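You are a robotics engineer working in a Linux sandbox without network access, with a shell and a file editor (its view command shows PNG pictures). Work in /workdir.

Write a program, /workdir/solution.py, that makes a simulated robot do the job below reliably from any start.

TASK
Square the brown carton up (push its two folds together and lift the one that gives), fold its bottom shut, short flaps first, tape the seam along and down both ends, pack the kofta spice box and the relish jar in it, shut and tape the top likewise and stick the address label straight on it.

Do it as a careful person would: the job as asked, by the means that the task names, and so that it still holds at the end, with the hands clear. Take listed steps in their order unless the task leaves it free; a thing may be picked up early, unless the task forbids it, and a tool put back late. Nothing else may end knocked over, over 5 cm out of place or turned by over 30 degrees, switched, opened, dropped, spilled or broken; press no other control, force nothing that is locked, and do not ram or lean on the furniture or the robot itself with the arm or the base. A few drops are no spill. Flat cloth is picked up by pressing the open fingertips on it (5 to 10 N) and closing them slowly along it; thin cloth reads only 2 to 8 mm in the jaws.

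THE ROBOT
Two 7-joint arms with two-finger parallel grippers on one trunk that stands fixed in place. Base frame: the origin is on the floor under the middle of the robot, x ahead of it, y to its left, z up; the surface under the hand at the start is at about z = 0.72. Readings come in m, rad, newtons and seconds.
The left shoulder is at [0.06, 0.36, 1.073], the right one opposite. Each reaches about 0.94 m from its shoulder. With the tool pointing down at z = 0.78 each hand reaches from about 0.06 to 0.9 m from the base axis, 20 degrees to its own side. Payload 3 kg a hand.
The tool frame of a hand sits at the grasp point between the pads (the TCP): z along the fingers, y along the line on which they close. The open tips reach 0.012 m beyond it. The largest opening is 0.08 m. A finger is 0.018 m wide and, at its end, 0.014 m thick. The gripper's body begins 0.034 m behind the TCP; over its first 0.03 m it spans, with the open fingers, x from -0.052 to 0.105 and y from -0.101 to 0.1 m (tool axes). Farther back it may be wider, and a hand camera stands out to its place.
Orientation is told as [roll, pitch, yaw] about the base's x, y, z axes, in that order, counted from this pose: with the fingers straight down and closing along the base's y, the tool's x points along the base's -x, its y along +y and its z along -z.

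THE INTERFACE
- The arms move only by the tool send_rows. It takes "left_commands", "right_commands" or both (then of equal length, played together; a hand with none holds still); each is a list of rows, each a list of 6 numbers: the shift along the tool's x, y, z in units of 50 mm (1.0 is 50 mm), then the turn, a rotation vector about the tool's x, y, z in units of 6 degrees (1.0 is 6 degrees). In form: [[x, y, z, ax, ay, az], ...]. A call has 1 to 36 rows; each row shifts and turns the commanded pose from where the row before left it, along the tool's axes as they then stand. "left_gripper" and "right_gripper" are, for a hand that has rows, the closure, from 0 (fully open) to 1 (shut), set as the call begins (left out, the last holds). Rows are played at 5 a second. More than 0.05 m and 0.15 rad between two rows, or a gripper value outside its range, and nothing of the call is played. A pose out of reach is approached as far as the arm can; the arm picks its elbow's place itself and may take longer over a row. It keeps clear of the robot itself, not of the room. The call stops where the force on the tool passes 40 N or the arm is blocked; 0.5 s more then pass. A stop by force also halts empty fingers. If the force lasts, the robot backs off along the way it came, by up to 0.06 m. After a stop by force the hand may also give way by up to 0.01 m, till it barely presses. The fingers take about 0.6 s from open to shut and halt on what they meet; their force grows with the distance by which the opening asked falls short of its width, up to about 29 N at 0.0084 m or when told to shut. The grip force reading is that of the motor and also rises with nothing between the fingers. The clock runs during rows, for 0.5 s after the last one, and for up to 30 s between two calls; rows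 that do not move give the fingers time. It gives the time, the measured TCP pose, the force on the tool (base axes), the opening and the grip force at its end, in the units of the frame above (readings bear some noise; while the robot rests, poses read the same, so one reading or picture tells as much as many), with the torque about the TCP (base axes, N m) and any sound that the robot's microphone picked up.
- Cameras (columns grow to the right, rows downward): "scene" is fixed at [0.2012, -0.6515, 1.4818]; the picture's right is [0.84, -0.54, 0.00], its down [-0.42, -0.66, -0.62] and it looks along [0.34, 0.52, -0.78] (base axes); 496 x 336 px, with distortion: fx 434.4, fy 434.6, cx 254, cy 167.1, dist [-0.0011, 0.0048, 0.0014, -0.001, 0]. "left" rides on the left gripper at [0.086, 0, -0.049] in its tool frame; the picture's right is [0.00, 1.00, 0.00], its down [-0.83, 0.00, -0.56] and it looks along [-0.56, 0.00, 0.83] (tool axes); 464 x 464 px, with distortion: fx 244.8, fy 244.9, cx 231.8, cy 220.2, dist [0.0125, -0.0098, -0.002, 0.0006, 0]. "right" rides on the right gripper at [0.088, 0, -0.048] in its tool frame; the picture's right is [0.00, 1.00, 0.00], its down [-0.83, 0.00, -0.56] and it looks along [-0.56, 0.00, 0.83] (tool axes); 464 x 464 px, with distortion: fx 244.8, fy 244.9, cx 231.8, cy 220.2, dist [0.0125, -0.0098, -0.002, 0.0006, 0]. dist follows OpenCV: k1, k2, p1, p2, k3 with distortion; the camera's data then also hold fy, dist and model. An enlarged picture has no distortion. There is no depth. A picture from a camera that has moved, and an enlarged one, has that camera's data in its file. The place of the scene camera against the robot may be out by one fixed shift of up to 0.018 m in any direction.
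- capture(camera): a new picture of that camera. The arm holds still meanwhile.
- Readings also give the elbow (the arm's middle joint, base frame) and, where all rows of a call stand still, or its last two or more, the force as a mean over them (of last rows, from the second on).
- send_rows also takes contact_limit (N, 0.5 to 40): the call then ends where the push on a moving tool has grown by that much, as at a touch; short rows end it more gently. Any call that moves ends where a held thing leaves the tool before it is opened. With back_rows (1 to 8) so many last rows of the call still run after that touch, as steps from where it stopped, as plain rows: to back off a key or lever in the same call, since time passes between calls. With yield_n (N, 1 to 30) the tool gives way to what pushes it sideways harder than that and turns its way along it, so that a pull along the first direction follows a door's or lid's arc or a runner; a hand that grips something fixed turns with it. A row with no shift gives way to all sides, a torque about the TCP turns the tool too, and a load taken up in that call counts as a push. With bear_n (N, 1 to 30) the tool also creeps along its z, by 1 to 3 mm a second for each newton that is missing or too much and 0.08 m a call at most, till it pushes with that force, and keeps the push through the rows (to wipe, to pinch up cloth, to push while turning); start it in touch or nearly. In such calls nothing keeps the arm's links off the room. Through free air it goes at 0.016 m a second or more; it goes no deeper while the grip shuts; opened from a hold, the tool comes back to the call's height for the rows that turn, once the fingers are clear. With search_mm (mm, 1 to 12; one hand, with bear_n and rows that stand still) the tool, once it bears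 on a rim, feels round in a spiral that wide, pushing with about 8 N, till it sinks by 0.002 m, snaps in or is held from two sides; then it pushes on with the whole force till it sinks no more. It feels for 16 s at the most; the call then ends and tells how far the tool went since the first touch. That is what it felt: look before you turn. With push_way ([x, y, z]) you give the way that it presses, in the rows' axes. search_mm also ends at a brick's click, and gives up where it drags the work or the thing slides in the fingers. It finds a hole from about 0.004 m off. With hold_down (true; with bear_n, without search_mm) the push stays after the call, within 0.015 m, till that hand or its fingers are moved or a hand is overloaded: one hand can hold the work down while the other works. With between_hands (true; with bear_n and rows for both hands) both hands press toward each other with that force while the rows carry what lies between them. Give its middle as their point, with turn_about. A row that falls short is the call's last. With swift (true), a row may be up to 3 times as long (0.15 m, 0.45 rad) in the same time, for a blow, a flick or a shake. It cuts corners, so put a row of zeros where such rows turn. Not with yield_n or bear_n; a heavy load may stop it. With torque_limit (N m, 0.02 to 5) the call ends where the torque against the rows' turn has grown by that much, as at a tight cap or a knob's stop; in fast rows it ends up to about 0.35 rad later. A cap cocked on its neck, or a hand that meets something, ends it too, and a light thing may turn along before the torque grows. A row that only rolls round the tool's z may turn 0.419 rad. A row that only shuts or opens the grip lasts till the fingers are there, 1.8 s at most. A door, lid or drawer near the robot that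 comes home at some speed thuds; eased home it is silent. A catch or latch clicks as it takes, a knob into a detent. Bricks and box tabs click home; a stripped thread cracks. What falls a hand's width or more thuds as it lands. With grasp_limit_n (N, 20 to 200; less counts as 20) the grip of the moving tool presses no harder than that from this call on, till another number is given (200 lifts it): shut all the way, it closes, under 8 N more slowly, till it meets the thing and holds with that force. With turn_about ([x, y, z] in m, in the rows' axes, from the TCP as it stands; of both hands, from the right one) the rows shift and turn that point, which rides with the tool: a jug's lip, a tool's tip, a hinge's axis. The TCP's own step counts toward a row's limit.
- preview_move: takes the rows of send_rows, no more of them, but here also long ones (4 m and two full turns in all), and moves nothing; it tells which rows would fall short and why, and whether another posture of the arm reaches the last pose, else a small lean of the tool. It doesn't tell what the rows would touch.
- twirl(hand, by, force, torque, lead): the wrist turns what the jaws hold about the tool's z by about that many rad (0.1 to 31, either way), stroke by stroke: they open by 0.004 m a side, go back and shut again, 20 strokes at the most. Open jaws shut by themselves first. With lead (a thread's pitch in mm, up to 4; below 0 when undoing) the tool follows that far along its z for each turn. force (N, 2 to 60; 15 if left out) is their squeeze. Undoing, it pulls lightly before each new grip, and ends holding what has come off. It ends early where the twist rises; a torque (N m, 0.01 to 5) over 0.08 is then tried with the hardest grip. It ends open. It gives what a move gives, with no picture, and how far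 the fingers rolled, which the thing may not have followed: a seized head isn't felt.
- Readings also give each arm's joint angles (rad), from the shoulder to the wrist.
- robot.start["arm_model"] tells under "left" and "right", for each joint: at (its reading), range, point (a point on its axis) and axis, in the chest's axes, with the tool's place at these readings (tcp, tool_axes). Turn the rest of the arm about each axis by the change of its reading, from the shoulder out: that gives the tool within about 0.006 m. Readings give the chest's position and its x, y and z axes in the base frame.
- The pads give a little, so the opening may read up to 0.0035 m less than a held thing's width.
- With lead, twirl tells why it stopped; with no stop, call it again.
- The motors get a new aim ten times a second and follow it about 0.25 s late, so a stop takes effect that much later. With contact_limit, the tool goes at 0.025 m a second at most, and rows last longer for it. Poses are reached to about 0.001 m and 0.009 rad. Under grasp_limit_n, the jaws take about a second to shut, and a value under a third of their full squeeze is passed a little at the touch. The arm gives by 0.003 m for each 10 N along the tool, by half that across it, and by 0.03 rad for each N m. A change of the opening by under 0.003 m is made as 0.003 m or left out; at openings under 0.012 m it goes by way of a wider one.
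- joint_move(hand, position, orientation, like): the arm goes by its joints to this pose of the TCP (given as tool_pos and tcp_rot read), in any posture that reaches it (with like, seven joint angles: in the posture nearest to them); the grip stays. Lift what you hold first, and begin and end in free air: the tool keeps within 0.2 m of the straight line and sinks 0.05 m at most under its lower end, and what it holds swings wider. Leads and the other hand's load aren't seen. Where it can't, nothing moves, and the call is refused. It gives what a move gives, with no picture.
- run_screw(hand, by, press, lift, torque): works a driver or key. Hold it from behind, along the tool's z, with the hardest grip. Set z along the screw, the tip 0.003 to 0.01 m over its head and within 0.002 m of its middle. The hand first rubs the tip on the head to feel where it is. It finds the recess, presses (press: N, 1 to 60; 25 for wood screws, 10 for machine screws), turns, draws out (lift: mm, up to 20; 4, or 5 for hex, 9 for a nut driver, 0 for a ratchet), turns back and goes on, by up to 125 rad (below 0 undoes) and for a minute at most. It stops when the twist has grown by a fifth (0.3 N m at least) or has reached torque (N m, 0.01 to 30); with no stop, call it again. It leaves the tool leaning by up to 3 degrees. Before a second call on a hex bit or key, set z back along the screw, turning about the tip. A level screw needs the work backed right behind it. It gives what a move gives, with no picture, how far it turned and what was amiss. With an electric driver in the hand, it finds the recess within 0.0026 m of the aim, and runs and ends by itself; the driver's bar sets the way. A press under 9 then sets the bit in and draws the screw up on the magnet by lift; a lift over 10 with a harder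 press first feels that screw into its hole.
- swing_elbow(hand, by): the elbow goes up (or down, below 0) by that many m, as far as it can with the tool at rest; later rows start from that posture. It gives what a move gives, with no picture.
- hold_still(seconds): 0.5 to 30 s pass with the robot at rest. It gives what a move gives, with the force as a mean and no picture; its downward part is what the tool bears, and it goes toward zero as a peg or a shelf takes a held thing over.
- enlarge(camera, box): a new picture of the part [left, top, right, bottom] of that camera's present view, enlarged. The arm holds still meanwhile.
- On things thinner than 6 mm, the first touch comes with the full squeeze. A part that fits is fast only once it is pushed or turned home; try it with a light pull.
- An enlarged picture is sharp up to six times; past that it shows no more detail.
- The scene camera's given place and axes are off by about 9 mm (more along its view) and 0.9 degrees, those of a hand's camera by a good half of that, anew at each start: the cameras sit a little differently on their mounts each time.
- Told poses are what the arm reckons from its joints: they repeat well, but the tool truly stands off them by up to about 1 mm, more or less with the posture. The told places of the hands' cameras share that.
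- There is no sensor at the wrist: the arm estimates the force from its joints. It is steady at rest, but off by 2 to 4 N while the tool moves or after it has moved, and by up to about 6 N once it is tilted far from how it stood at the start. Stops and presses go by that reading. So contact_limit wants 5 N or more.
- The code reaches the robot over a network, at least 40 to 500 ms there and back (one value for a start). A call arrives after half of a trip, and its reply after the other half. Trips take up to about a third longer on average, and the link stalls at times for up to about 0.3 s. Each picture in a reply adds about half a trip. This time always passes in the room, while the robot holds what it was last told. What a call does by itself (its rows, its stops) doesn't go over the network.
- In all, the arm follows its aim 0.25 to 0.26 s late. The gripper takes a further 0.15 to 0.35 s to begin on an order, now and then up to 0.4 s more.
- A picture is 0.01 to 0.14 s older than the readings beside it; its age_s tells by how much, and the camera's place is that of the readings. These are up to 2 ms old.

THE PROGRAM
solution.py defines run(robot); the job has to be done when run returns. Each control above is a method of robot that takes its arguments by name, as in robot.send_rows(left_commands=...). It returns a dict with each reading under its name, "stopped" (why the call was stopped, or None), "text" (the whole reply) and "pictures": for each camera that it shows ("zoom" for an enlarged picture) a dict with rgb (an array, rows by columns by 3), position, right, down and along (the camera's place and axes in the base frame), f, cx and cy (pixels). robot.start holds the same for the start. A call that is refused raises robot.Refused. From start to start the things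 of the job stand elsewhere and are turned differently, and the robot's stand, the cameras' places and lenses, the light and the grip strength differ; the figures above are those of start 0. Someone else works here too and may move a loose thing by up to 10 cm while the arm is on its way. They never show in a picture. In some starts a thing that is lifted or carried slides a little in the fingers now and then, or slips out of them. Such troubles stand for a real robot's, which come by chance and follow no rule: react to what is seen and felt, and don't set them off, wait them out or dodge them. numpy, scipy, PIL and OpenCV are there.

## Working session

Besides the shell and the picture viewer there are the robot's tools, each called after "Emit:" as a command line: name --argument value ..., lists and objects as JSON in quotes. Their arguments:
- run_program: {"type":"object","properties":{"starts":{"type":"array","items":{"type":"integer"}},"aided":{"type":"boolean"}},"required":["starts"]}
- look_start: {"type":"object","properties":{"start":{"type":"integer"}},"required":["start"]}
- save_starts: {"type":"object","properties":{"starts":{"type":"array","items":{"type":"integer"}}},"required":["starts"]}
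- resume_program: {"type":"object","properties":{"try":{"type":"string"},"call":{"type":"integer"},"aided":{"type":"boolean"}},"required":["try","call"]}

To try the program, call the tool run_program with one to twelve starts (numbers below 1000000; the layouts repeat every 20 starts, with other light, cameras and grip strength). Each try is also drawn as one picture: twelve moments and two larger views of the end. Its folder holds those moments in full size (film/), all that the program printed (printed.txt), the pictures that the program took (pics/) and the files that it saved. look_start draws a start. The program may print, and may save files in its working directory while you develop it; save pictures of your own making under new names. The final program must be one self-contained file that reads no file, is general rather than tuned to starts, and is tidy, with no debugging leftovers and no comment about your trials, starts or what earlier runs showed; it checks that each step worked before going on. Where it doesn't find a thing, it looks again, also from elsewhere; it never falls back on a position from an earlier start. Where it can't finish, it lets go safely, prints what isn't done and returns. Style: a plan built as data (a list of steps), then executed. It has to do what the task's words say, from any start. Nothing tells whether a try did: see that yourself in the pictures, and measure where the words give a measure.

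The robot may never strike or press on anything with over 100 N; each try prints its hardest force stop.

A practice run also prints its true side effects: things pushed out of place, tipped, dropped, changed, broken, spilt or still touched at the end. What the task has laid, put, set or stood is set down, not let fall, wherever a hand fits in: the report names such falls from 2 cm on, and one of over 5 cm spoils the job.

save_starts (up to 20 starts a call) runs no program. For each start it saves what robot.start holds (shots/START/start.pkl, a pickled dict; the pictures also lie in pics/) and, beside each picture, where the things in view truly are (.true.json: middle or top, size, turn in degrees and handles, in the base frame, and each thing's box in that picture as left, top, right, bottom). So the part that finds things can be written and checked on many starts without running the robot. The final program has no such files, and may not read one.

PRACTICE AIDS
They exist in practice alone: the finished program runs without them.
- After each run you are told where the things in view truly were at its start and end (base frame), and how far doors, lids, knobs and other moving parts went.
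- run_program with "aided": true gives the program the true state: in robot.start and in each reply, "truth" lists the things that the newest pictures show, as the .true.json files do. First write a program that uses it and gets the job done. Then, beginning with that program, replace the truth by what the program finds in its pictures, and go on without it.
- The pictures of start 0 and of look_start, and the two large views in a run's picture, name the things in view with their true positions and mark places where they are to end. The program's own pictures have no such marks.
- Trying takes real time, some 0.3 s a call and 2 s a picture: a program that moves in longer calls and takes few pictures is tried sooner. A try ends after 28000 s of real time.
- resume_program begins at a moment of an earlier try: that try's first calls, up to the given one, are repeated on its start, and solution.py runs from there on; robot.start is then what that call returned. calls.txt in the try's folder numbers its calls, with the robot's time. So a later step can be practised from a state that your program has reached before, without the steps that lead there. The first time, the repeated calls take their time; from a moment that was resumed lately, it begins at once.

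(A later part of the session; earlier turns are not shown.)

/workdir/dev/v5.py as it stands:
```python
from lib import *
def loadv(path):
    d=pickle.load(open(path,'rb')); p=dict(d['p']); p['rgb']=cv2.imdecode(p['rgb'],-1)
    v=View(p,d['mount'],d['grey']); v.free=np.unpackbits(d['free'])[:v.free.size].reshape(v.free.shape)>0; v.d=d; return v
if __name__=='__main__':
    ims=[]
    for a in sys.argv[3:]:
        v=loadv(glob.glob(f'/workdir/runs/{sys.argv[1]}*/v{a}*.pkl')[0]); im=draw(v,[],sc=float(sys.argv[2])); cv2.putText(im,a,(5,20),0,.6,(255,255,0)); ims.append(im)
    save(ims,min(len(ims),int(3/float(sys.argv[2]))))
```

Emit:
run_program --starts '[200,201,202,203,204,205,206,207,208,209]'

```text
start 200: the program ran to its end; ended at 852 s after 375 calls; force stops 0; side effects: none; picture: runs/102_start200/film.png
truly, at the start (base frame, m): brown carton middle [0.537, -0.162, 0.722], turned -117.0 degrees; kofta spice box middle [0.514, 0.195, 0.74], turned -170.0 degrees; brown carton inside top [0.497, -0.141, 0.798], turned -117.0 degrees; relish jar middle [0.473, 0.052, 0.752], turned 154.0 degrees; address label middle [0.633, 0.122, 0.795], turned -118.0 degrees; brown carton left wall middle [0.553, -0.13, 0.728], turned to 2.0 degrees (shut 90.0, open 0.0); brown carton back wall middle [0.468, -0.295, 0.731], turned to 178.0 degrees (shut 90.0, open 0.0); label feeder middle [0.656, 0.11, 0.757], turned -118.0 degrees; brown carton front top flap middle [0.616, -0.202, 0.722], turned to 0.0 degrees (shut 90.0, open 0.0); brown carton left top flap middle [0.628, -0.169, 0.728], turned to 0.0 degrees (shut 90.0, open 0.0); brown carton back top flap middle [0.547, -0.336, 0.731], turned to 0.0 degrees (shut 90.0, open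 0.0); brown carton left bottom flap middle [0.477, -0.092, 0.728], turned to 0.0 degrees (shut 90.0, open 0.0); brown carton front bottom flap middle [0.458, -0.121, 0.722], turned to 0.0 degrees (shut 90.0, open 0.0); brown carton back bottom flap middle [0.389, -0.254, 0.731], turned to 0.0 degrees (shut 90.0, open 0.0); leaflet middle [0.855, -0.246, 0.853], turned -101.0 degrees
truly, at the end (base frame, m): brown carton middle [0.502, -0.104, 0.773], turned 19.0 degrees; address label middle [0.505, -0.149, 0.825], turned -72.0 degrees; brown carton front top flap middle [0.515, -0.14, 0.823], turned to 90.2 degrees (shut 90.0, open 0.0); brown carton back top flap middle [0.543, -0.212, 0.823], turned to 90.1 degrees (shut 90.0, open 0.0); brown carton left top flap middle [0.459, -0.199, 0.819], turned to 89.9 degrees (shut 90.0, open 0.0); brown carton back wall middle [0.555, -0.248, 0.772], turned to 91.3 degrees (shut 90.0, open 0.0); brown carton left wall middle [0.423, -0.212, 0.772], turned to 88.7 degrees (shut 90.0, open 0.0); brown carton right top flap middle [0.599, -0.153, 0.819], turned to 89.9 degrees (shut 90.0, open 0.0); brown carton right wall middle [0.635, -0.14, 0.772], turned to 88.7 degrees (shut 90.0, open 0.0); label feeder middle [0.657, 0.11, 0.757], turned -118.0 degrees; red tape gun middle [0.568, -0.649, 0.749], turned 36.0 degrees; leaflet middle [0.855, -0.246, 0.853], turned -101.0 degrees
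truly, parts that move: brown carton left wall turns from 90 (shut) to 0 (open) degrees: 2 at the start, 2 to 135 on the way, 88.7 at the end; brown carton back wall turns from 90 (shut) to 0 (open) degrees: 178 at the start, 45 to 178 on the way, 91.3 at the end; brown carton front top flap turns from 90 (shut) to 0 (open) degrees: 0 at the start, -99.2 to 90.3 on the way, 90.2 at the end; brown carton left top flap turns from 90 (shut) to 0 (open) degrees: 0 at the start, -0.9 to 118.9 on the way, 89.9 at the end; brown carton back top flap turns from 90 (shut) to 0 (open) degrees: 0 at the start, -99.5 to 90.6 on the way, 90.1 at the end; brown carton left bottom flap turns from 90 (shut) to 0 (open) degrees: 0 at the start, 0 to 108.2 on the way, 89.7 at the end; brown carton front bottom flap turns from 90 (shut) to 0 (open) degrees: 0 at the start, -2.6 to 90.3 on the way, 89.9 at the end; brown carton back bottom flap turns from 90 (shut) to 0 (open) degrees: 0 at the start, -39 to 90.5 on the way, 89.9 at the end
The carton is packed, taped and labelled.

start 201: the program ran to its end; ended at 894 s after 394 calls; force stops 0; side effects: none; picture: runs/102_start201/film.png
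truly, at the start (base frame, m): brown carton middle [0.55, -0.175, 0.722], turned -90.0 degrees; kofta spice box middle [0.508, 0.16, 0.74], turned 68.0 degrees; brown carton inside top [0.505, -0.175, 0.798], turned -90.0 degrees; relish jar middle [0.414, 0.169, 0.752], turned 52.0 degrees; address label middle [0.645, 0.08, 0.795], turned -90.0 degrees; label feeder middle [0.671, 0.08, 0.757], turned -90.0 degrees; brown carton back wall middle [0.55, -0.325, 0.731], turned to 178.0 degrees (shut 90.0, open 0.0); brown carton back top flap middle [0.639, -0.325, 0.731], turned to 0.0 degrees (shut 90.0, open 0.0); brown carton right wall middle [0.55, -0.36, 0.724], turned to 2.0 degrees (shut 90.0, open 0.0); brown carton right top flap middle [0.635, -0.36, 0.724], turned to -0.0 degrees (shut 90.0, open 0.0); brown carton back bottom flap middle [0.461, -0.325, 0.731], turned to 0.0 degrees (shut 90.0, open 0.0); brown carton right bottom flap middle [0.465, -0.36, 0.724], turned to -0.0 degrees (shut 90.0, open 0.0); brown carton front top flap middle [0.639, -0.175, 0.722], turned to 0.0 degrees (shut 90.0, open 0.0); brown carton left wall middle [0.55, -0.14, 0.728], turned to 2.0 degrees (shut 90.0, open 0.0); brown carton left top flap middle [0.635, -0.14, 0.728], turned to 0.0 degrees (shut 90.0, open 0.0); brown carton front bottom flap middle [0.461, -0.175, 0.722], turned to 0.0 degrees (shut 90.0, open 0.0)
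truly, at the end (base frame, m): brown carton middle [0.488, -0.119, 0.773], turned 20.0 degrees; address label middle [0.492, -0.163, 0.825], turned -71.0 degrees; brown carton front top flap middle [0.501, -0.155, 0.823], turned to 90.2 degrees (shut 90.0, open 0.0); brown carton back top flap middle [0.53, -0.227, 0.823], turned to 90.0 degrees (shut 90.0, open 0.0); brown carton left top flap middle [0.446, -0.215, 0.819], turned to 89.9 degrees (shut 90.0, open 0.0); brown carton back wall middle [0.543, -0.263, 0.772], turned to 91.3 degrees (shut 90.0, open 0.0); brown carton left wall middle [0.41, -0.229, 0.772], turned to 88.7 degrees (shut 90.0, open 0.0); brown carton right top flap middle [0.585, -0.167, 0.819], turned to 89.9 degrees (shut 90.0, open 0.0); brown carton right wall middle [0.62, -0.153, 0.772], turned to 88.7 degrees (shut 90.0, open 0.0); red tape gun middle [0.511, -0.605, 0.749], turned 11.0 degrees; label feeder middle [0.671, 0.08, 0.757], turned -90.0 degrees
truly, parts that move: brown carton back wall turns from 90 (shut) to 0 (open) degrees: 178 at the start, 45 to 178 on the way, 91.3 at the end; brown carton back top flap turns from 90 (shut) to 0 (open) degrees: 0 at the start, -99.2 to 90.6 on the way, 90 at the end; brown carton right wall turns from 90 (shut) to 0 (open) degrees: 2 at the start, 2 to 135 on the way, 88.7 at the end; brown carton right top flap turns from 90 (shut) to 0 (open) degrees: -0 at the start, -0 to 120.1 on the way, 89.9 at the end; brown carton back bottom flap turns from 90 (shut) to 0 (open) degrees: 0 at the start, -39.2 to 90.3 on the way, 89.9 at the end; brown carton right bottom flap turns from 90 (shut) to 0 (open) degrees: -0 at the start, -0 to 111.1 on the way, 89.7 at the end; brown carton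 front top flap turns from 90 (shut) to 0 (open) degrees: 0 at the start, -99.3 to 90.3 on the way, 90.2 at the end; brown carton left wall turns from 90 (shut) to 0 (open) degrees: 2 at the start, 2 to 135 on the way, 88.7 at the end
The carton is packed, taped and labelled.

start 202: the program ran to its end; ended at 959 s after 441 calls; force stops 0; side effects: none; picture: runs/102_start202/film.png
truly, at the start (base frame, m): brown carton middle [0.513, -0.157, 0.722], turned -107.0 degrees; kofta spice box middle [0.416, 0.185, 0.74], turned -137.0 degrees; brown carton inside top [0.47, -0.145, 0.798], turned -107.0 degrees; relish jar middle [0.461, 0.051, 0.752], turned -33.0 degrees; address label middle [0.609, 0.103, 0.795], turned -112.0 degrees; brown carton back wall middle [0.47, -0.301, 0.731], turned to 178.0 degrees (shut 90.0, open 0.0); brown carton back top flap middle [0.556, -0.326, 0.731], turned to 0.0 degrees (shut 90.0, open 0.0); brown carton right wall middle [0.46, -0.335, 0.724], turned to 2.0 degrees (shut 90.0, open 0.0); brown carton right top flap middle [0.542, -0.359, 0.724], turned to -0.0 degrees (shut 90.0, open 0.0); brown carton back bottom flap middle [0.385, -0.276, 0.731], turned to 0.0 degrees (shut 90.0, open 0.0); brown carton front top flap middle [0.598, -0.183, 0.722], turned to 0.0 degrees (shut 90.0, open 0.0); label feeder middle [0.634, 0.093, 0.757], turned -112.0 degrees; brown carton right bottom flap middle [0.379, -0.31, 0.724], turned to -0.0 degrees (shut 90.0, open 0.0); brown carton left wall middle [0.523, -0.124, 0.728], turned to 2.0 degrees (shut 90.0, open 0.0); brown carton left top flap middle [0.604, -0.148, 0.728], turned to 0.0 degrees (shut 90.0, open 0.0); brown carton front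 bottom flap middle [0.428, -0.132, 0.722], turned to 0.0 degrees (shut 90.0, open 0.0)
truly, at the end (base frame, m): brown carton middle [0.464, -0.087, 0.773], turned 28.0 degrees; address label middle [0.475, -0.128, 0.825], turned -62.0 degrees; brown carton front top flap middle [0.482, -0.121, 0.823], turned to 90.2 degrees (shut 90.0, open 0.0); brown carton left top flap middle [0.437, -0.188, 0.819], turned to 89.8 degrees (shut 90.0, open 0.0); brown carton back top flap middle [0.521, -0.187, 0.823], turned to 90.0 degrees (shut 90.0, open 0.0); brown carton back wall middle [0.539, -0.221, 0.772], turned to 91.2 degrees (shut 90.0, open 0.0); brown carton left wall middle [0.403, -0.207, 0.772], turned to 88.8 degrees (shut 90.0, open 0.0); brown carton right top flap middle [0.567, -0.12, 0.819], turned to 89.8 degrees (shut 90.0, open 0.0); brown carton right wall middle [0.601, -0.101, 0.772], turned to 88.8 degrees (shut 90.0, open 0.0); red tape gun middle [0.526, -0.506, 0.749], turned 14.0 degrees; label feeder middle [0.634, 0.092, 0.757], turned -111.0 degrees
truly, parts that move: brown carton back wall turns from 90 (shut) to 0 (open) degrees: 178 at the start, 45 to 178 on the way, 91.2 at the end; brown carton back top flap turns from 90 (shut) to 0 (open) degrees: 0 at the start, -98.2 to 90.3 on the way, 90 at the end; brown carton right wall turns from 90 (shut) to 0 (open) degrees: 2 at the start, 2 to 135 on the way, 88.8 at the end; brown carton right top flap turns from 90 (shut) to 0 (open) degrees: -0 at the start, -0 to 119 on the way, 89.8 at the end; brown carton back bottom flap turns from 90 (shut) to 0 (open) degrees: 0 at the start, -18.9 to 90.3 on the way, 89.9 at the end; brown carton front top flap turns from 90 (shut)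 to 0 (open) degrees: 0 at the start, -98.9 to 90.3 on the way, 90.2 at the end; brown carton right bottom flap turns from 90 (shut) to 0 (open) degrees: -0 at the start, -0 to 114.9 on the way, 89.7 at the end; brown carton left wall turns from 90 (shut) to 0 (open) degrees: 2 at the start, 2 to 135 on the way, 88.8 at the end
The carton is packed, taped and labelled.

start 203: the program ran to its end; ended at 860 s after 369 calls; force stops 0; side effects: none; picture: runs/102_start203/film.png
truly, at the start (base frame, m): brown carton middle [0.559, -0.137, 0.722], turned -120.0 degrees; kofta spice box middle [0.331, 0.099, 0.74], turned -86.0 degrees; brown carton inside top [0.521, -0.114, 0.798], turned -120.0 degrees; relish jar middle [0.464, 0.093, 0.752], turned 174.0 degrees; address label middle [0.595, 0.13, 0.795], turned -90.0 degrees; brown carton back top flap middle [0.56, -0.311, 0.731], turned to 0.0 degrees (shut 90.0, open 0.0); brown carton back wall middle [0.484, -0.266, 0.731], turned to 178.0 degrees (shut 90.0, open 0.0); label feeder middle [0.621, 0.13, 0.757], turned -90.0 degrees; brown carton back bottom flap middle [0.407, -0.221, 0.731], turned to 0.0 degrees (shut 90.0, open 0.0); brown carton front top flap middle [0.636, -0.181, 0.722], turned to 0.0 degrees (shut 90.0, open 0.0); brown carton right bottom flap middle [0.393, -0.254, 0.724], turned to -0.0 degrees (shut 90.0, open 0.0); brown carton left top flap middle [0.65, -0.149, 0.728], turned to 0.0 degrees (shut 90.0, open 0.0); brown carton left wall middle [0.577, -0.106, 0.728], turned to 2.0 degrees (shut 90.0, open 0.0); red tape gun middle [0.464, -0.556, 0.749], turned 10.0 degrees; brown carton front bottom flap middle [0.483, -0.092, 0.722], turned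 to 0.0 degrees (shut 90.0, open 0.0); brown carton left bottom flap middle [0.504, -0.064, 0.728], turned to 0.0 degrees (shut 90.0, open 0.0)
truly, at the end (base frame, m): brown carton middle [0.485, -0.106, 0.773], turned 22.0 degrees; address label middle [0.492, -0.148, 0.825], turned -67.0 degrees; brown carton front top flap middle [0.5, -0.141, 0.823], turned to 90.1 degrees (shut 90.0, open 0.0); brown carton back top flap middle [0.531, -0.212, 0.823], turned to 90.0 degrees (shut 90.0, open 0.0); brown carton left top flap middle [0.447, -0.204, 0.819], turned to 89.8 degrees (shut 90.0, open 0.0); brown carton back wall middle [0.546, -0.247, 0.772], turned to 91.1 degrees (shut 90.0, open 0.0); brown carton left wall middle [0.412, -0.219, 0.772], turned to 88.9 degrees (shut 90.0, open 0.0); brown carton right top flap middle [0.584, -0.149, 0.819], turned to 89.8 degrees (shut 90.0, open 0.0); brown carton right wall middle [0.619, -0.134, 0.772], turned to 88.9 degrees (shut 90.0, open 0.0); red tape gun middle [0.466, -0.561, 0.749], turned 12.0 degrees; label feeder middle [0.621, 0.13, 0.757], turned -90.0 degrees
truly, parts that move: brown carton back top flap turns from 90 (shut) to 0 (open) degrees: 0 at the start, -98.9 to 90.3 on the way, 90 at the end; brown carton back wall turns from 90 (shut) to 0 (open) degrees: 178 at the start, 45 to 178 on the way, 91.1 at the end; brown carton back bottom flap turns from 90 (shut) to 0 (open) degrees: 0 at the start, -17 to 90.5 on the way, 89.9 at the end; brown carton front top flap turns from 90 (shut) to 0 (open) degrees: 0 at the start, -98.9 to 90.3 on the way, 90.1 at the end; brown carton right bottom flap turns from 90 (shut) to 0 (open) degrees: -0 at the start, -0 to 113.7 on the way, 89.7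 at the end; brown carton left top flap turns from 90 (shut) to 0 (open) degrees: 0 at the start, 0 to 123.9 on the way, 89.8 at the end; brown carton left wall turns from 90 (shut) to 0 (open) degrees: 2 at the start, 2 to 135 on the way, 88.9 at the end; brown carton front bottom flap turns from 90 (shut) to 0 (open) degrees: 0 at the start, -2.3 to 90.3 on the way, 89.9 at the end
The carton is packed, taped and labelled.

start 204: the program ran to its end; ended at 878 s after 387 calls; force stops 0; side effects: none; picture: runs/102_start204/film.png
truly, at the start (base frame, m): kofta spice box middle [0.499, 0.092, 0.74], turned 28.0 degrees; brown carton inside top [0.451, -0.271, 0.798], turned -70.0 degrees; relish jar middle [0.503, -0.029, 0.752], turned -13.0 degrees; address label middle [0.654, 0.001, 0.795], turned -65.0 degrees; label feeder middle [0.678, 0.012, 0.757], turned -65.0 degrees; brown carton back wall middle [0.543, -0.397, 0.731], turned to 178.0 degrees (shut 90.0, open 0.0); brown carton back bottom flap middle [0.46, -0.427, 0.731], turned to 0.0 degrees (shut 90.0, open 0.0); brown carton right bottom flap middle [0.475, -0.459, 0.724], turned to -0.0 degrees (shut 90.0, open 0.0); red tape gun middle [0.518, -0.606, 0.749], turned 13.0 degrees; brown carton back top flap middle [0.627, -0.367, 0.731], turned to 0.0 degrees (shut 90.0, open 0.0); brown carton front bottom flap middle [0.41, -0.286, 0.722], turned to 0.0 degrees (shut 90.0, open 0.0); leaflet middle [0.807, -0.348, 0.853], turned -93.0 degrees; brown carton left wall middle [0.481, -0.223, 0.728], turned to 2.0 degrees (shut 90.0, open 0.0); brown carton left bottom flap middle [0.401, -0.251, 0.728], turned to 0.0 degrees (shut 90.0, open 0.0); brown carton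 front top flap middle [0.577, -0.226, 0.722], turned to 0.0 degrees (shut 90.0, open 0.0); brown carton left top flap middle [0.562, -0.194, 0.728], turned to 0.0 degrees (shut 90.0, open 0.0)
truly, at the end (base frame, m): brown carton middle [0.507, -0.148, 0.773], turned 22.0 degrees; address label middle [0.513, -0.191, 0.825], turned -68.0 degrees; brown carton front top flap middle [0.521, -0.183, 0.823], turned to 90.1 degrees (shut 90.0, open 0.0); brown carton back top flap middle [0.554, -0.253, 0.823], turned to 90.0 degrees (shut 90.0, open 0.0); brown carton left top flap middle [0.469, -0.245, 0.819], turned to 89.8 degrees (shut 90.0, open 0.0); brown carton back wall middle [0.568, -0.289, 0.772], turned to 91.7 degrees (shut 90.0, open 0.0); brown carton left wall middle [0.434, -0.26, 0.773], turned to 88.3 degrees (shut 90.0, open 0.0); brown carton right top flap middle [0.606, -0.192, 0.819], turned to 89.8 degrees (shut 90.0, open 0.0); brown carton right wall middle [0.642, -0.177, 0.773], turned to 88.3 degrees (shut 90.0, open 0.0); red tape gun middle [0.521, -0.605, 0.749], turned 13.0 degrees; leaflet middle [0.807, -0.348, 0.853], turned -93.0 degrees; label feeder middle [0.678, 0.012, 0.757], turned -65.0 degrees
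truly, parts that move: brown carton back wall turns from 90 (shut) to 0 (open) degrees: 178 at the start, 45 to 178 on the way, 91.7 at the end; brown carton back bottom flap turns from 90 (shut) to 0 (open) degrees: 0 at the start, -15 to 90.5 on the way, 89.9 at the end; brown carton right bottom flap turns from 90 (shut) to 0 (open) degrees: -0 at the start, -0 to 114.4 on the way, 89.7 at the end; brown carton back top flap turns from 90 (shut) to 0 (open) degrees: 0 at the start, -99.1 to 90.4 on the way, 90 at the end; brown carton front bottom flap turns from 90 (shut) to 0 (open) degrees: 0 at the start, -2.4 to 90.3 on the way, 89.9 at the end; brown carton left wall turns from 90 (shut) to 0 (open) degrees: 2 at the start, 2 to 135 on the way, 88.3 at the end; brown carton left bottom flap turns from 90 (shut) to 0 (open) degrees: 0 at the start, 0 to 111.8 on the way, 89.7 at the end; brown carton front top flap turns from 90 (shut) to 0 (open) degrees: 0 at the start, -98.1 to 90.3 on the way, 90.1 at the end
The carton is packed, taped and labelled.

start 205: the program ran to its end; ended at 962 s after 400 calls; force stops 0; side effects: none; picture: runs/102_start205/film.png
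truly, at the start (base frame, m): brown carton middle [0.518, -0.052, 0.722], turned -110.0 degrees; kofta spice box middle [0.519, 0.266, 0.74], turned -146.0 degrees; brown carton inside top [0.476, -0.037, 0.798], turned -110.0 degrees; relish jar middle [0.537, 0.155, 0.752], turned 51.0 degrees; address label middle [0.677, 0.128, 0.795], turned -95.0 degrees; brown carton back wall middle [0.467, -0.193, 0.731], turned to 178.0 degrees (shut 90.0, open 0.0); label feeder middle [0.702, 0.126, 0.757], turned -95.0 degrees; brown carton right wall middle [0.455, -0.226, 0.724], turned to 2.0 degrees (shut 90.0, open 0.0); brown carton back top flap middle [0.55, -0.224, 0.731], turned to 0.0 degrees (shut 90.0, open 0.0); brown carton back bottom flap middle [0.383, -0.163, 0.731], turned to 0.0 degrees (shut 90.0, open 0.0); brown carton right top flap middle [0.535, -0.255, 0.724], turned to -0.0 degrees (shut 90.0, open 0.0); brown carton right bottom flap middle [0.375, -0.197, 0.724], turned to -0.0 degrees (shut 90.0, open 0.0); brown carton front top flap middle [0.602, -0.083, 0.722], turned to 0.0 degrees (shut 90.0, open 0.0); brown carton left wall middle [0.53, -0.019, 0.728], turned to 2.0 degrees (shut 90.0, open 0.0); brown carton front bottom flap middle [0.435, -0.022, 0.722], turned to 0.0 degrees (shut 90.0, open 0.0); brown carton left top flap middle [0.61, -0.048, 0.728], turned to 0.0 degrees (shut 90.0, open 0.0)
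truly, at the end (base frame, m): brown carton middle [0.523, -0.06, 0.773], turned 27.0 degrees; address label middle [0.531, -0.102, 0.825], turned -62.0 degrees; brown carton front top flap middle [0.54, -0.094, 0.823], turned to 90.2 degrees (shut 90.0, open 0.0); brown carton left top flap middle [0.494, -0.16, 0.819], turned to 89.9 degrees (shut 90.0, open 0.0); brown carton back top flap middle [0.58, -0.161, 0.823], turned to 90.0 degrees (shut 90.0, open 0.0); brown carton left wall middle [0.461, -0.179, 0.772], turned to 88.3 degrees (shut 90.0, open 0.0); brown carton back wall middle [0.597, -0.195, 0.772], turned to 91.7 degrees (shut 90.0, open 0.0); brown carton right top flap middle [0.626, -0.094, 0.819], turned to 89.9 degrees (shut 90.0, open 0.0); red tape gun middle [0.587, -0.468, 0.749], turned 6.0 degrees; brown carton right wall middle [0.659, -0.076, 0.772], turned to 88.3 degrees (shut 90.0, open 0.0); label feeder middle [0.703, 0.125, 0.757], turned -95.0 degrees
truly, parts that move: brown carton back wall turns from 90 (shut) to 0 (open) degrees: 178 at the start, 45 to 178 on the way, 91.7 at the end; brown carton right wall turns from 90 (shut) to 0 (open) degrees: 2 at the start, 2 to 135 on the way, 88.3 at the end; brown carton back top flap turns from 90 (shut) to 0 (open) degrees: 0 at the start, -97.9 to 90.6 on the way, 90 at the end; brown carton back bottom flap turns from 90 (shut) to 0 (open) degrees: 0 at the start, -19.5 to 90.3 on the way, 89.9 at the end; brown carton right top flap turns from 90 (shut) to 0 (open) degrees: -0 at the start, -0 to 117 on the way, 89.9 at the end; brown carton right bottom flap turns from 90 (shut) to 0 (open) degrees: -0 at the start, -0 to 115.6 on the way, 89.7 at the end; brown carton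 front top flap turns from 90 (shut) to 0 (open) degrees: 0 at the start, -99.3 to 90.3 on the way, 90.2 at the end; brown carton left wall turns from 90 (shut) to 0 (open) degrees: 2 at the start, 2 to 135 on the way, 88.3 at the end
The carton is packed, taped and labelled.

start 206: the program ran to its end; ended at 887 s after 371 calls; force stops 0; side effects: none; picture: runs/102_start206/film.png
truly, at the start (base frame, m): brown carton middle [0.6, -0.125, 0.722], turned -90.0 degrees; kofta spice box middle [0.475, 0.192, 0.74], turned 3.0 degrees; brown carton inside top [0.555, -0.125, 0.798], turned -90.0 degrees; relish jar middle [0.496, 0.027, 0.752], turned 95.0 degrees; address label middle [0.695, 0.13, 0.795], turned -90.0 degrees; label feeder middle [0.721, 0.13, 0.757], turned -90.0 degrees; brown carton back wall middle [0.6, -0.275, 0.731], turned to 178.0 degrees (shut 90.0, open 0.0); brown carton back top flap middle [0.689, -0.275, 0.731], turned to 0.0 degrees (shut 90.0, open 0.0); brown carton right wall middle [0.6, -0.31, 0.724], turned to 2.0 degrees (shut 90.0, open 0.0); brown carton back bottom flap middle [0.511, -0.275, 0.731], turned to 0.0 degrees (shut 90.0, open 0.0); brown carton right bottom flap middle [0.515, -0.31, 0.724], turned to -0.0 degrees (shut 90.0, open 0.0); brown carton front top flap middle [0.689, -0.125, 0.722], turned to 0.0 degrees (shut 90.0, open 0.0); brown carton left wall middle [0.6, -0.09, 0.728], turned to 2.0 degrees (shut 90.0, open 0.0); brown carton left top flap middle [0.685, -0.09, 0.728], turned to 0.0 degrees (shut 90.0, open 0.0); brown carton front bottom flap middle [0.511, -0.125, 0.722], turned to 0.0 degrees (shut 90.0, open 0.0); brown carton left bottom flap middle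 [0.515, -0.09, 0.728], turned to 0.0 degrees (shut 90.0, open 0.0)
truly, at the end (base frame, m): brown carton middle [0.528, -0.074, 0.773], turned 19.0 degrees; address label middle [0.532, -0.117, 0.825], turned -70.0 degrees; brown carton front top flap middle [0.54, -0.11, 0.823], turned to 90.1 degrees (shut 90.0, open 0.0); brown carton back top flap middle [0.568, -0.183, 0.823], turned to 90.0 degrees (shut 90.0, open 0.0); brown carton left top flap middle [0.484, -0.169, 0.819], turned to 89.8 degrees (shut 90.0, open 0.0); brown carton back wall middle [0.58, -0.219, 0.772], turned to 91.3 degrees (shut 90.0, open 0.0); brown carton left wall middle [0.448, -0.182, 0.772], turned to 88.7 degrees (shut 90.0, open 0.0); brown carton right top flap middle [0.624, -0.124, 0.819], turned to 89.8 degrees (shut 90.0, open 0.0); brown carton right wall middle [0.66, -0.111, 0.772], turned to 88.7 degrees (shut 90.0, open 0.0); red tape gun middle [0.565, -0.554, 0.749], turned 12.0 degrees; label feeder middle [0.721, 0.13, 0.757], turned -90.0 degrees
truly, parts that move: brown carton back wall turns from 90 (shut) to 0 (open) degrees: 178 at the start, 45 to 178 on the way, 91.3 at the end; brown carton back top flap turns from 90 (shut) to 0 (open) degrees: 0 at the start, -98.7 to 90.3 on the way, 90 at the end; brown carton right wall turns from 90 (shut) to 0 (open) degrees: 2 at the start, 2 to 135 on the way, 88.7 at the end; brown carton back bottom flap turns from 90 (shut) to 0 (open) degrees: 0 at the start, -16.1 to 90.4 on the way, 89.9 at the end; brown carton right bottom flap turns from 90 (shut) to 0 (open) degrees: -0 at the start, -0 to 116.4 on the way, 89.7 at the end; brown carton front top flap turns from 90 (shut) to 0 (open) degrees: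 0 at the start, -98.2 to 90.3 on the way, 90.1 at the end; brown carton left wall turns from 90 (shut) to 0 (open) degrees: 2 at the start, 2 to 135 on the way, 88.7 at the end; brown carton left top flap turns from 90 (shut) to 0 (open) degrees: 0 at the start, 0 to 121.4 on the way, 89.8 at the end
The carton is packed, taped and labelled.

start 207: the program ran to its end; ended at 997 s after 389 calls; force stops 0; side effects: none; picture: runs/102_start207/film.png
truly, at the start (base frame, m): brown carton middle [0.489, -0.215, 0.722], turned -86.0 degrees; kofta spice box middle [0.405, 0.08, 0.74], turned 60.0 degrees; brown carton inside top [0.444, -0.219, 0.798], turned -86.0 degrees; relish jar middle [0.4, -0.021, 0.752], turned 126.0 degrees; address label middle [0.587, -0.024, 0.795], turned -92.0 degrees; brown carton back top flap middle [0.588, -0.358, 0.731], turned to 0.0 degrees (shut 90.0, open 0.0); brown carton back wall middle [0.5, -0.365, 0.731], turned to 178.0 degrees (shut 90.0, open 0.0); red tape gun middle [0.476, -0.559, 0.749], turned 11.0 degrees; brown carton back bottom flap middle [0.411, -0.371, 0.731], turned to 0.0 degrees (shut 90.0, open 0.0); brown carton right bottom flap middle [0.417, -0.406, 0.724], turned to -0.0 degrees (shut 90.0, open 0.0); label feeder middle [0.613, -0.025, 0.757], turned -92.0 degrees; brown carton front top flap middle [0.577, -0.209, 0.722], turned to 0.0 degrees (shut 90.0, open 0.0); leaflet middle [0.831, -0.281, 0.853], turned -77.0 degrees; brown carton left top flap middle [0.571, -0.174, 0.728], turned to 0.0 degrees (shut 90.0, open 0.0); brown carton left wall middle [0.486, -0.18, 0.728], turned to 2.0 degrees (shut 90.0, open 0.0); brown carton front bottom flap middle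 [0.4, -0.222, 0.722], turned to 0.0 degrees (shut 90.0, open 0.0)
truly, at the end (base frame, m): brown carton middle [0.494, -0.163, 0.773], turned 27.0 degrees; address label middle [0.503, -0.206, 0.825], turned -62.0 degrees; brown carton front top flap middle [0.511, -0.197, 0.823], turned to 90.1 degrees (shut 90.0, open 0.0); brown carton left top flap middle [0.464, -0.264, 0.819], turned to 89.8 degrees (shut 90.0, open 0.0); brown carton back top flap middle [0.548, -0.264, 0.823], turned to 90.0 degrees (shut 90.0, open 0.0); brown carton back wall middle [0.566, -0.298, 0.772], turned to 90.7 degrees (shut 90.0, open 0.0); brown carton left wall middle [0.431, -0.282, 0.773], turned to 89.3 degrees (shut 90.0, open 0.0); brown carton right top flap middle [0.595, -0.197, 0.819], turned to 89.8 degrees (shut 90.0, open 0.0); red tape gun middle [0.478, -0.557, 0.749], turned 13.0 degrees; brown carton right wall middle [0.629, -0.179, 0.773], turned to 89.3 degrees (shut 90.0, open 0.0); label feeder middle [0.613, -0.025, 0.757], turned -91.0 degrees; leaflet middle [0.831, -0.281, 0.853], turned -77.0 degrees
truly, parts that move: brown carton back top flap turns from 90 (shut) to 0 (open) degrees: 0 at the start, -98.9 to 90.6 on the way, 90 at the end; brown carton back wall turns from 90 (shut) to 0 (open) degrees: 178 at the start, 45 to 178 on the way, 90.7 at the end; brown carton back bottom flap turns from 90 (shut) to 0 (open) degrees: 0 at the start, -11.9 to 90.3 on the way, 89.9 at the end; brown carton right bottom flap turns from 90 (shut) to 0 (open) degrees: -0 at the start, -0 to 113.2 on the way, 89.7 at the end; brown carton front top flap turns from 90 (shut) to 0 (open) degrees: 0 at the start, -99.2 to 90.3 on the way, 90.1 at the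 end; brown carton left top flap turns from 90 (shut) to 0 (open) degrees: 0 at the start, 0 to 120 on the way, 89.8 at the end; brown carton left wall turns from 90 (shut) to 0 (open) degrees: 2 at the start, 2 to 135.1 on the way, 89.3 at the end; brown carton front bottom flap turns from 90 (shut) to 0 (open) degrees: 0 at the start, -2.1 to 90.3 on the way, 89.9 at the end
The carton is packed, taped and labelled.

start 208: the program ran to its end; ended at 891 s after 371 calls; force stops 0; side effects: none; picture: runs/102_start208/film.png
truly, at the start (base frame, m): brown carton middle [0.51, -0.131, 0.722], turned -108.0 degrees; kofta spice box middle [0.389, 0.166, 0.74], turned -67.0 degrees; brown carton inside top [0.467, -0.117, 0.798], turned -108.0 degrees; relish jar middle [0.53, 0.296, 0.752], turned -72.0 degrees; address label middle [0.543, 0.103, 0.795], turned -83.0 degrees; label feeder middle [0.569, 0.106, 0.757], turned -83.0 degrees; brown carton left wall middle [0.521, -0.098, 0.728], turned to 2.0 degrees (shut 90.0, open 0.0); brown carton left bottom flap middle [0.44, -0.072, 0.728], turned to 0.0 degrees (shut 90.0, open 0.0); brown carton front bottom flap middle [0.425, -0.104, 0.722], turned to 0.0 degrees (shut 90.0, open 0.0); brown carton back wall middle [0.463, -0.274, 0.731], turned to 178.0 degrees (shut 90.0, open 0.0); brown carton left top flap middle [0.602, -0.125, 0.728], turned to 0.0 degrees (shut 90.0, open 0.0); brown carton front top flap middle [0.594, -0.159, 0.722], turned to 0.0 degrees (shut 90.0, open 0.0); brown carton back bottom flap middle [0.379, -0.246, 0.731], turned to 0.0 degrees (shut 90.0, open 0.0); brown carton back top flap middle [0.547, -0.302, 0.731], turned to 0.0 degrees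 (shut 90.0, open 0.0); brown carton right wall middle [0.452, -0.307, 0.724], turned to 2.0 degrees (shut 90.0, open 0.0); brown carton right bottom flap middle [0.371, -0.281, 0.724], turned to -0.0 degrees (shut 90.0, open 0.0)
truly, at the end (base frame, m): brown carton middle [0.47, -0.09, 0.773], turned 27.0 degrees; address label middle [0.478, -0.132, 0.825], turned -62.0 degrees; brown carton front top flap middle [0.487, -0.124, 0.823], turned to 90.2 degrees (shut 90.0, open 0.0); brown carton left top flap middle [0.44, -0.191, 0.819], turned to 89.8 degrees (shut 90.0, open 0.0); brown carton back top flap middle [0.524, -0.192, 0.823], turned to 90.1 degrees (shut 90.0, open 0.0); brown carton back wall middle [0.541, -0.226, 0.772], turned to 90.9 degrees (shut 90.0, open 0.0); brown carton left wall middle [0.406, -0.208, 0.772], turned to 89.1 degrees (shut 90.0, open 0.0); brown carton right top flap middle [0.572, -0.125, 0.819], turned to 89.8 degrees (shut 90.0, open 0.0); red tape gun middle [0.494, -0.5, 0.749], turned 9.0 degrees; brown carton right wall middle [0.606, -0.108, 0.772], turned to 89.1 degrees (shut 90.0, open 0.0); label feeder middle [0.569, 0.106, 0.757], turned -83.0 degrees
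truly, parts that move: brown carton left wall turns from 90 (shut) to 0 (open) degrees: 2 at the start, 2 to 135 on the way, 89.1 at the end; brown carton left bottom flap turns from 90 (shut) to 0 (open) degrees: 0 at the start, 0 to 112.1 on the way, 89.7 at the end; brown carton front bottom flap turns from 90 (shut) to 0 (open) degrees: 0 at the start, -2.4 to 90.3 on the way, 89.9 at the end; brown carton back wall turns from 90 (shut) to 0 (open) degrees: 178 at the start, 45 to 178 on the way, 90.9 at the end; brown carton left top flap turns from 90 (shut) to 0 (open) degrees: 0 at the start, 0 to 122 on the way, 89.8 at the end; brown carton front top flap turns from 90 (shut) to 0 (open) degrees: 0 at the start, -99.2 to 90.3 on the way, 90.2 at the end; brown carton back bottom flap turns from 90 (shut) to 0 (open) degrees: 0 at the start, -16.1 to 90.5 on the way, 89.9 at the end; brown carton back top flap turns from 90 (shut) to 0 (open) degrees: 0 at the start, -99.4 to 90.6 on the way, 90.1 at the end
The carton is packed, taped and labelled.

start 209: the program ran to its end; ended at 866 s after 368 calls; force stops 0; side effects: none; picture: runs/102_start209/film.png
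truly, at the start (base frame, m): brown carton middle [0.569, -0.215, 0.722], turned -96.0 degrees; kofta spice box middle [0.6, -0.003, 0.74], turned -99.0 degrees; brown carton inside top [0.525, -0.21, 0.798], turned -96.0 degrees; relish jar middle [0.611, 0.164, 0.752], turned -70.0 degrees; address label middle [0.722, 0.042, 0.795], turned -79.0 degrees; brown carton back bottom flap middle [0.464, -0.354, 0.731], turned to 0.0 degrees (shut 90.0, open 0.0); brown carton back wall middle [0.552, -0.364, 0.731], turned to 178.0 degrees (shut 90.0, open 0.0); brown carton front bottom flap middle [0.481, -0.205, 0.722], turned to 0.0 degrees (shut 90.0, open 0.0); brown carton left bottom flap middle [0.489, -0.17, 0.728], turned to 0.0 degrees (shut 90.0, open 0.0); brown carton left wall middle [0.573, -0.18, 0.728], turned to 2.0 degrees (shut 90.0, open 0.0); label feeder middle [0.748, 0.047, 0.757], turned -79.0 degrees; brown carton back top flap middle [0.641, -0.374, 0.731], turned to 0.0 degrees (shut 90.0, open 0.0); brown carton front top flap middle [0.657, -0.225, 0.722], turned to 0.0 degrees (shut 90.0, open 0.0); brown carton left top flap middle [0.657, -0.189, 0.728], turned to 0.0 degrees (shut 90.0, open 0.0); red tape gun middle [0.616, -0.566, 0.749], turned -12.0 degrees; leaflet middle [0.924, -0.308, 0.853], turned -99.0 degrees
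truly, at the end (base frame, m): brown carton middle [0.538, -0.072, 0.773], turned 14.0 degrees; address label middle [0.537, -0.115, 0.825], turned -76.0 degrees; brown carton back top flap middle [0.57, -0.183, 0.823], turned to 90.0 degrees (shut 90.0, open 0.0); brown carton front top flap middle [0.548, -0.109, 0.823], turned to 90.1 degrees (shut 90.0, open 0.0); brown carton left top flap middle [0.487, -0.164, 0.819], turned to 89.8 degrees (shut 90.0, open 0.0); brown carton back wall middle [0.579, -0.22, 0.772], turned to 91.3 degrees (shut 90.0, open 0.0); brown carton right top flap middle [0.63, -0.129, 0.819], turned to 89.8 degrees (shut 90.0, open 0.0); brown carton left wall middle [0.45, -0.174, 0.772], turned to 88.7 degrees (shut 90.0, open 0.0); red tape gun middle [0.62, -0.561, 0.749], turned -10.0 degrees; label feeder middle [0.748, 0.047, 0.757], turned -79.0 degrees
truly, parts that move: brown carton back bottom flap turns from 90 (shut) to 0 (open) degrees: 0 at the start, -17.9 to 90.1 on the way, 89.9 at the end; brown carton back wall turns from 90 (shut) to 0 (open) degrees: 178 at the start, 45 to 178 on the way, 91.3 at the end; brown carton front bottom flap turns from 90 (shut) to 0 (open) degrees: 0 at the start, -2.4 to 90.1 on the way, 89.9 at the end; brown carton left bottom flap turns from 90 (shut) to 0 (open) degrees: 0 at the start, 0 to 111.5 on the way, 89.7 at the end; brown carton left wall turns from 90 (shut) to 0 (open) degrees: 2 at the start, 2 to 135 on the way, 88.7 at the end; brown carton back top flap turns from 90 (shut) to 0 (open) degrees: 0 at the start, -100 to 90.6 on the way, 90 at the end; brown carton front top flap turns from 90 (shut) to 0 (open) degrees: 0 at the start, -97.8 to 90.3 on the way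, 90.1 at the end; brown carton left top flap turns from 90 (shut) to 0 (open) degrees: 0 at the start, 0 to 121 on the way, 89.8 at the end
The carton is packed, taped and labelled.
```

View /workdir/runs/102_start200/film.png

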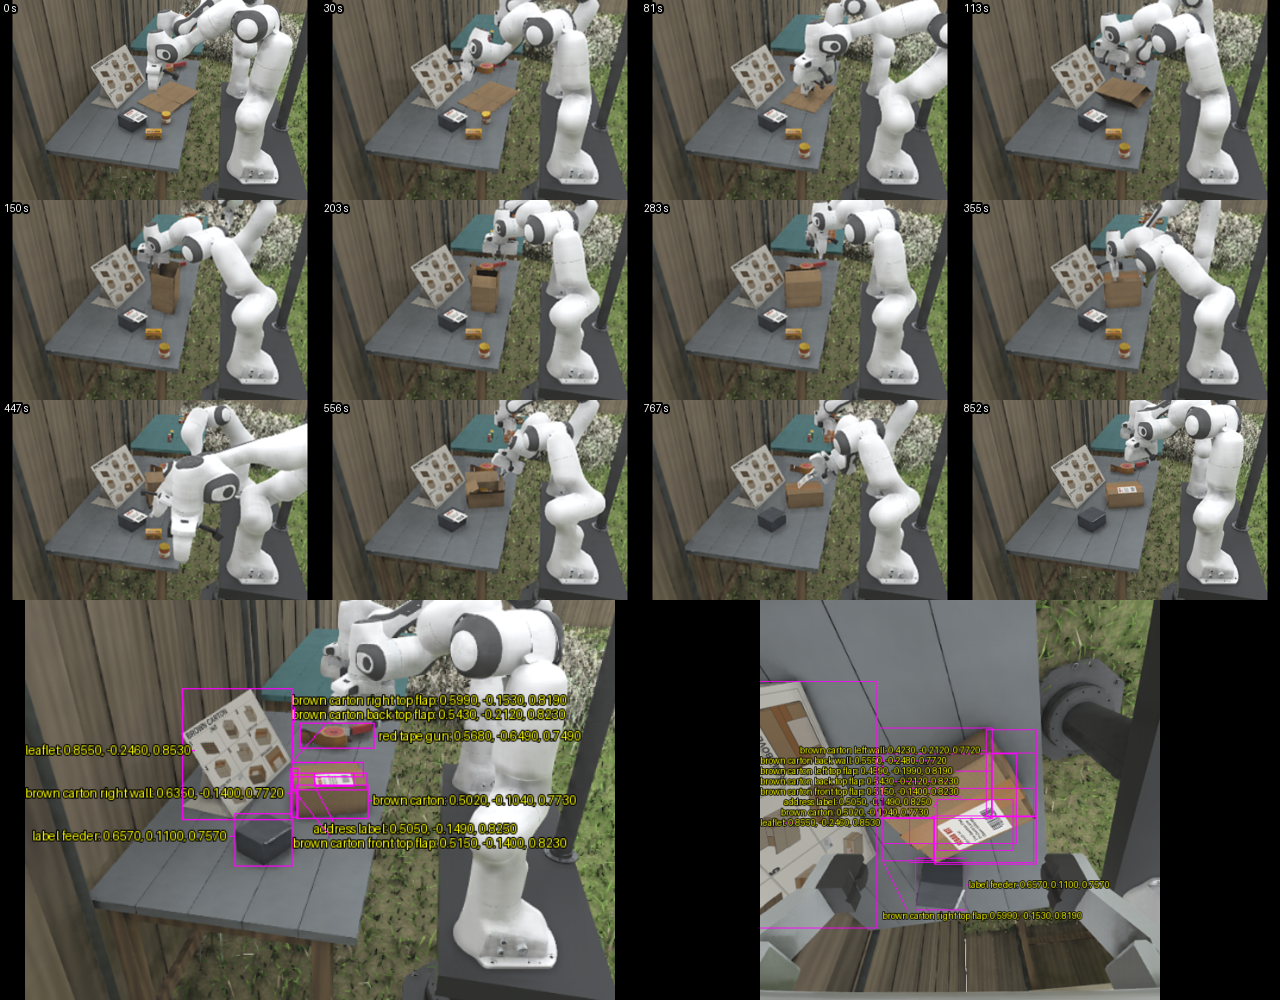

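```bash
cd /workdir/runs/102_start200 && ls . film && ls pics | wc -l && ls pics | tail -12 && cat pics/$(ls pics | grep json | tail -1) | head -c 900; echo; head -5 calls.txt | cut -c1-250; cat /workdir/dev/v8.py
```

```text
.:
calls.txt
film
film.png
pics
printed.txt
solution.py

film:
00_0s.png
01_30s.png
02_81s.png
03_113s.png
04_150s.png
05_203s.png
06_283s.png
07_355s.png
08_447s.png
09_556s.png
10_767s.png
11_852s.png
138
349_right.json
349_right.png
351_left.json
351_left.png
353_left.json
353_left.png
357_left.json
357_left.png
422_left.json
422_left.png
423_right.json
423_right.png
{"position": [0.465, -0.4214, 1.1014], "right": [-0.9653, 0.2611, -0.0013], "down": [0.2151, 0.7977, 0.5634], "along": [0.1482, 0.5435, -0.8262], "f": 244.8, "cx": 231.8, "cy": 220.2, "fy": 244.9, "dist": [0.0125, -0.0098, -0.002, 0.0006, 0], "model": "radial", "age_s": 0.049}
1 2.4 s send_rows
2 2.5 s capture
3 2.6 s capture
4 5.7 s send_rows
5 5.7 s capture
"""v8.py RUN: rectified lid + both ends after the top taping, bottom after bottom taping, lid at the end"""
from v5 import *
import re
def rich(x):
    if isinstance(x,tuple) and len(x)==2 and isinstance(x[0],str): return tuple(rich(x[1])) if x[0]=='tuple' else {'Place':Place,'Pose':Pose,'Block':Block}[x[0]](*x[1])
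    if isinstance(x,list): return [rich(v) for v in x]
    if isinstance(x,dict): return {k:rich(v) for k,v in x.items()}
    return x
def strip(views,c,rim):
    a=np.arange(-END-.1,END+.1,.001); b=np.arange(.08,-.08,-.001); A,B=np.meshgrid(a,b)
    P=c.at(z=rim+.002)+c.along*np.clip(A,-END,END)[...,None]+c.across*B[...,None]-Z*np.maximum(np.abs(A)-END,0)[...,None]
    im=[np.stack([v.sample(ch,P) for ch in np.moveaxis(v.rgb,-1,0)],-1) for v in views]
    pick=np.where(A>0,0,1) if (views[0].told_place-c.at())@c.along>(views[1].told_place-c.at())@c.along else np.where(A>0,1,0)
    out=np.where(pick[...,None]==0,im[0],im[1]); out=np.where(np.isnan(out),np.where(pick[...,None]==0,im[1],im[0]),out)
    return np.clip(np.nan_to_num(out)*125,0,255).astype(np.uint8)
ims=[]
for d in sorted(glob.glob(f'/workdir/runs/{sys.argv[1]}*')):
    L=open(d+'/log.txt').read(); 
    for k,rim in ((9,RIM_INVERTED),(18,RIM_UPRIGHT),(22,RIM_UPRIGHT)):
        part=re.findall(rf'^== {k} .*?(?=^== |\Z)',L,re.S|re.M)
        if not part: ims.append(np.zeros((160,427,3),np.uint8)); continue
        names=re.findall(r'look (v\d+[lr]) watch',part[-1])[-2:]
        c=Place(*map(float,re.search(r'carton=\(([^)]*)\)',part[-1]).group(1).split(',')))
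        im=strip([loadv(f'{d}/{n}.pkl') for n in names],c,rim)[:160,:427].copy(); cv2.putText(im,f'{d.split("start")[1]}:{k}',(3,14),0,.45,(255,255,0)); ims.append(im)
save(ims,3)
```

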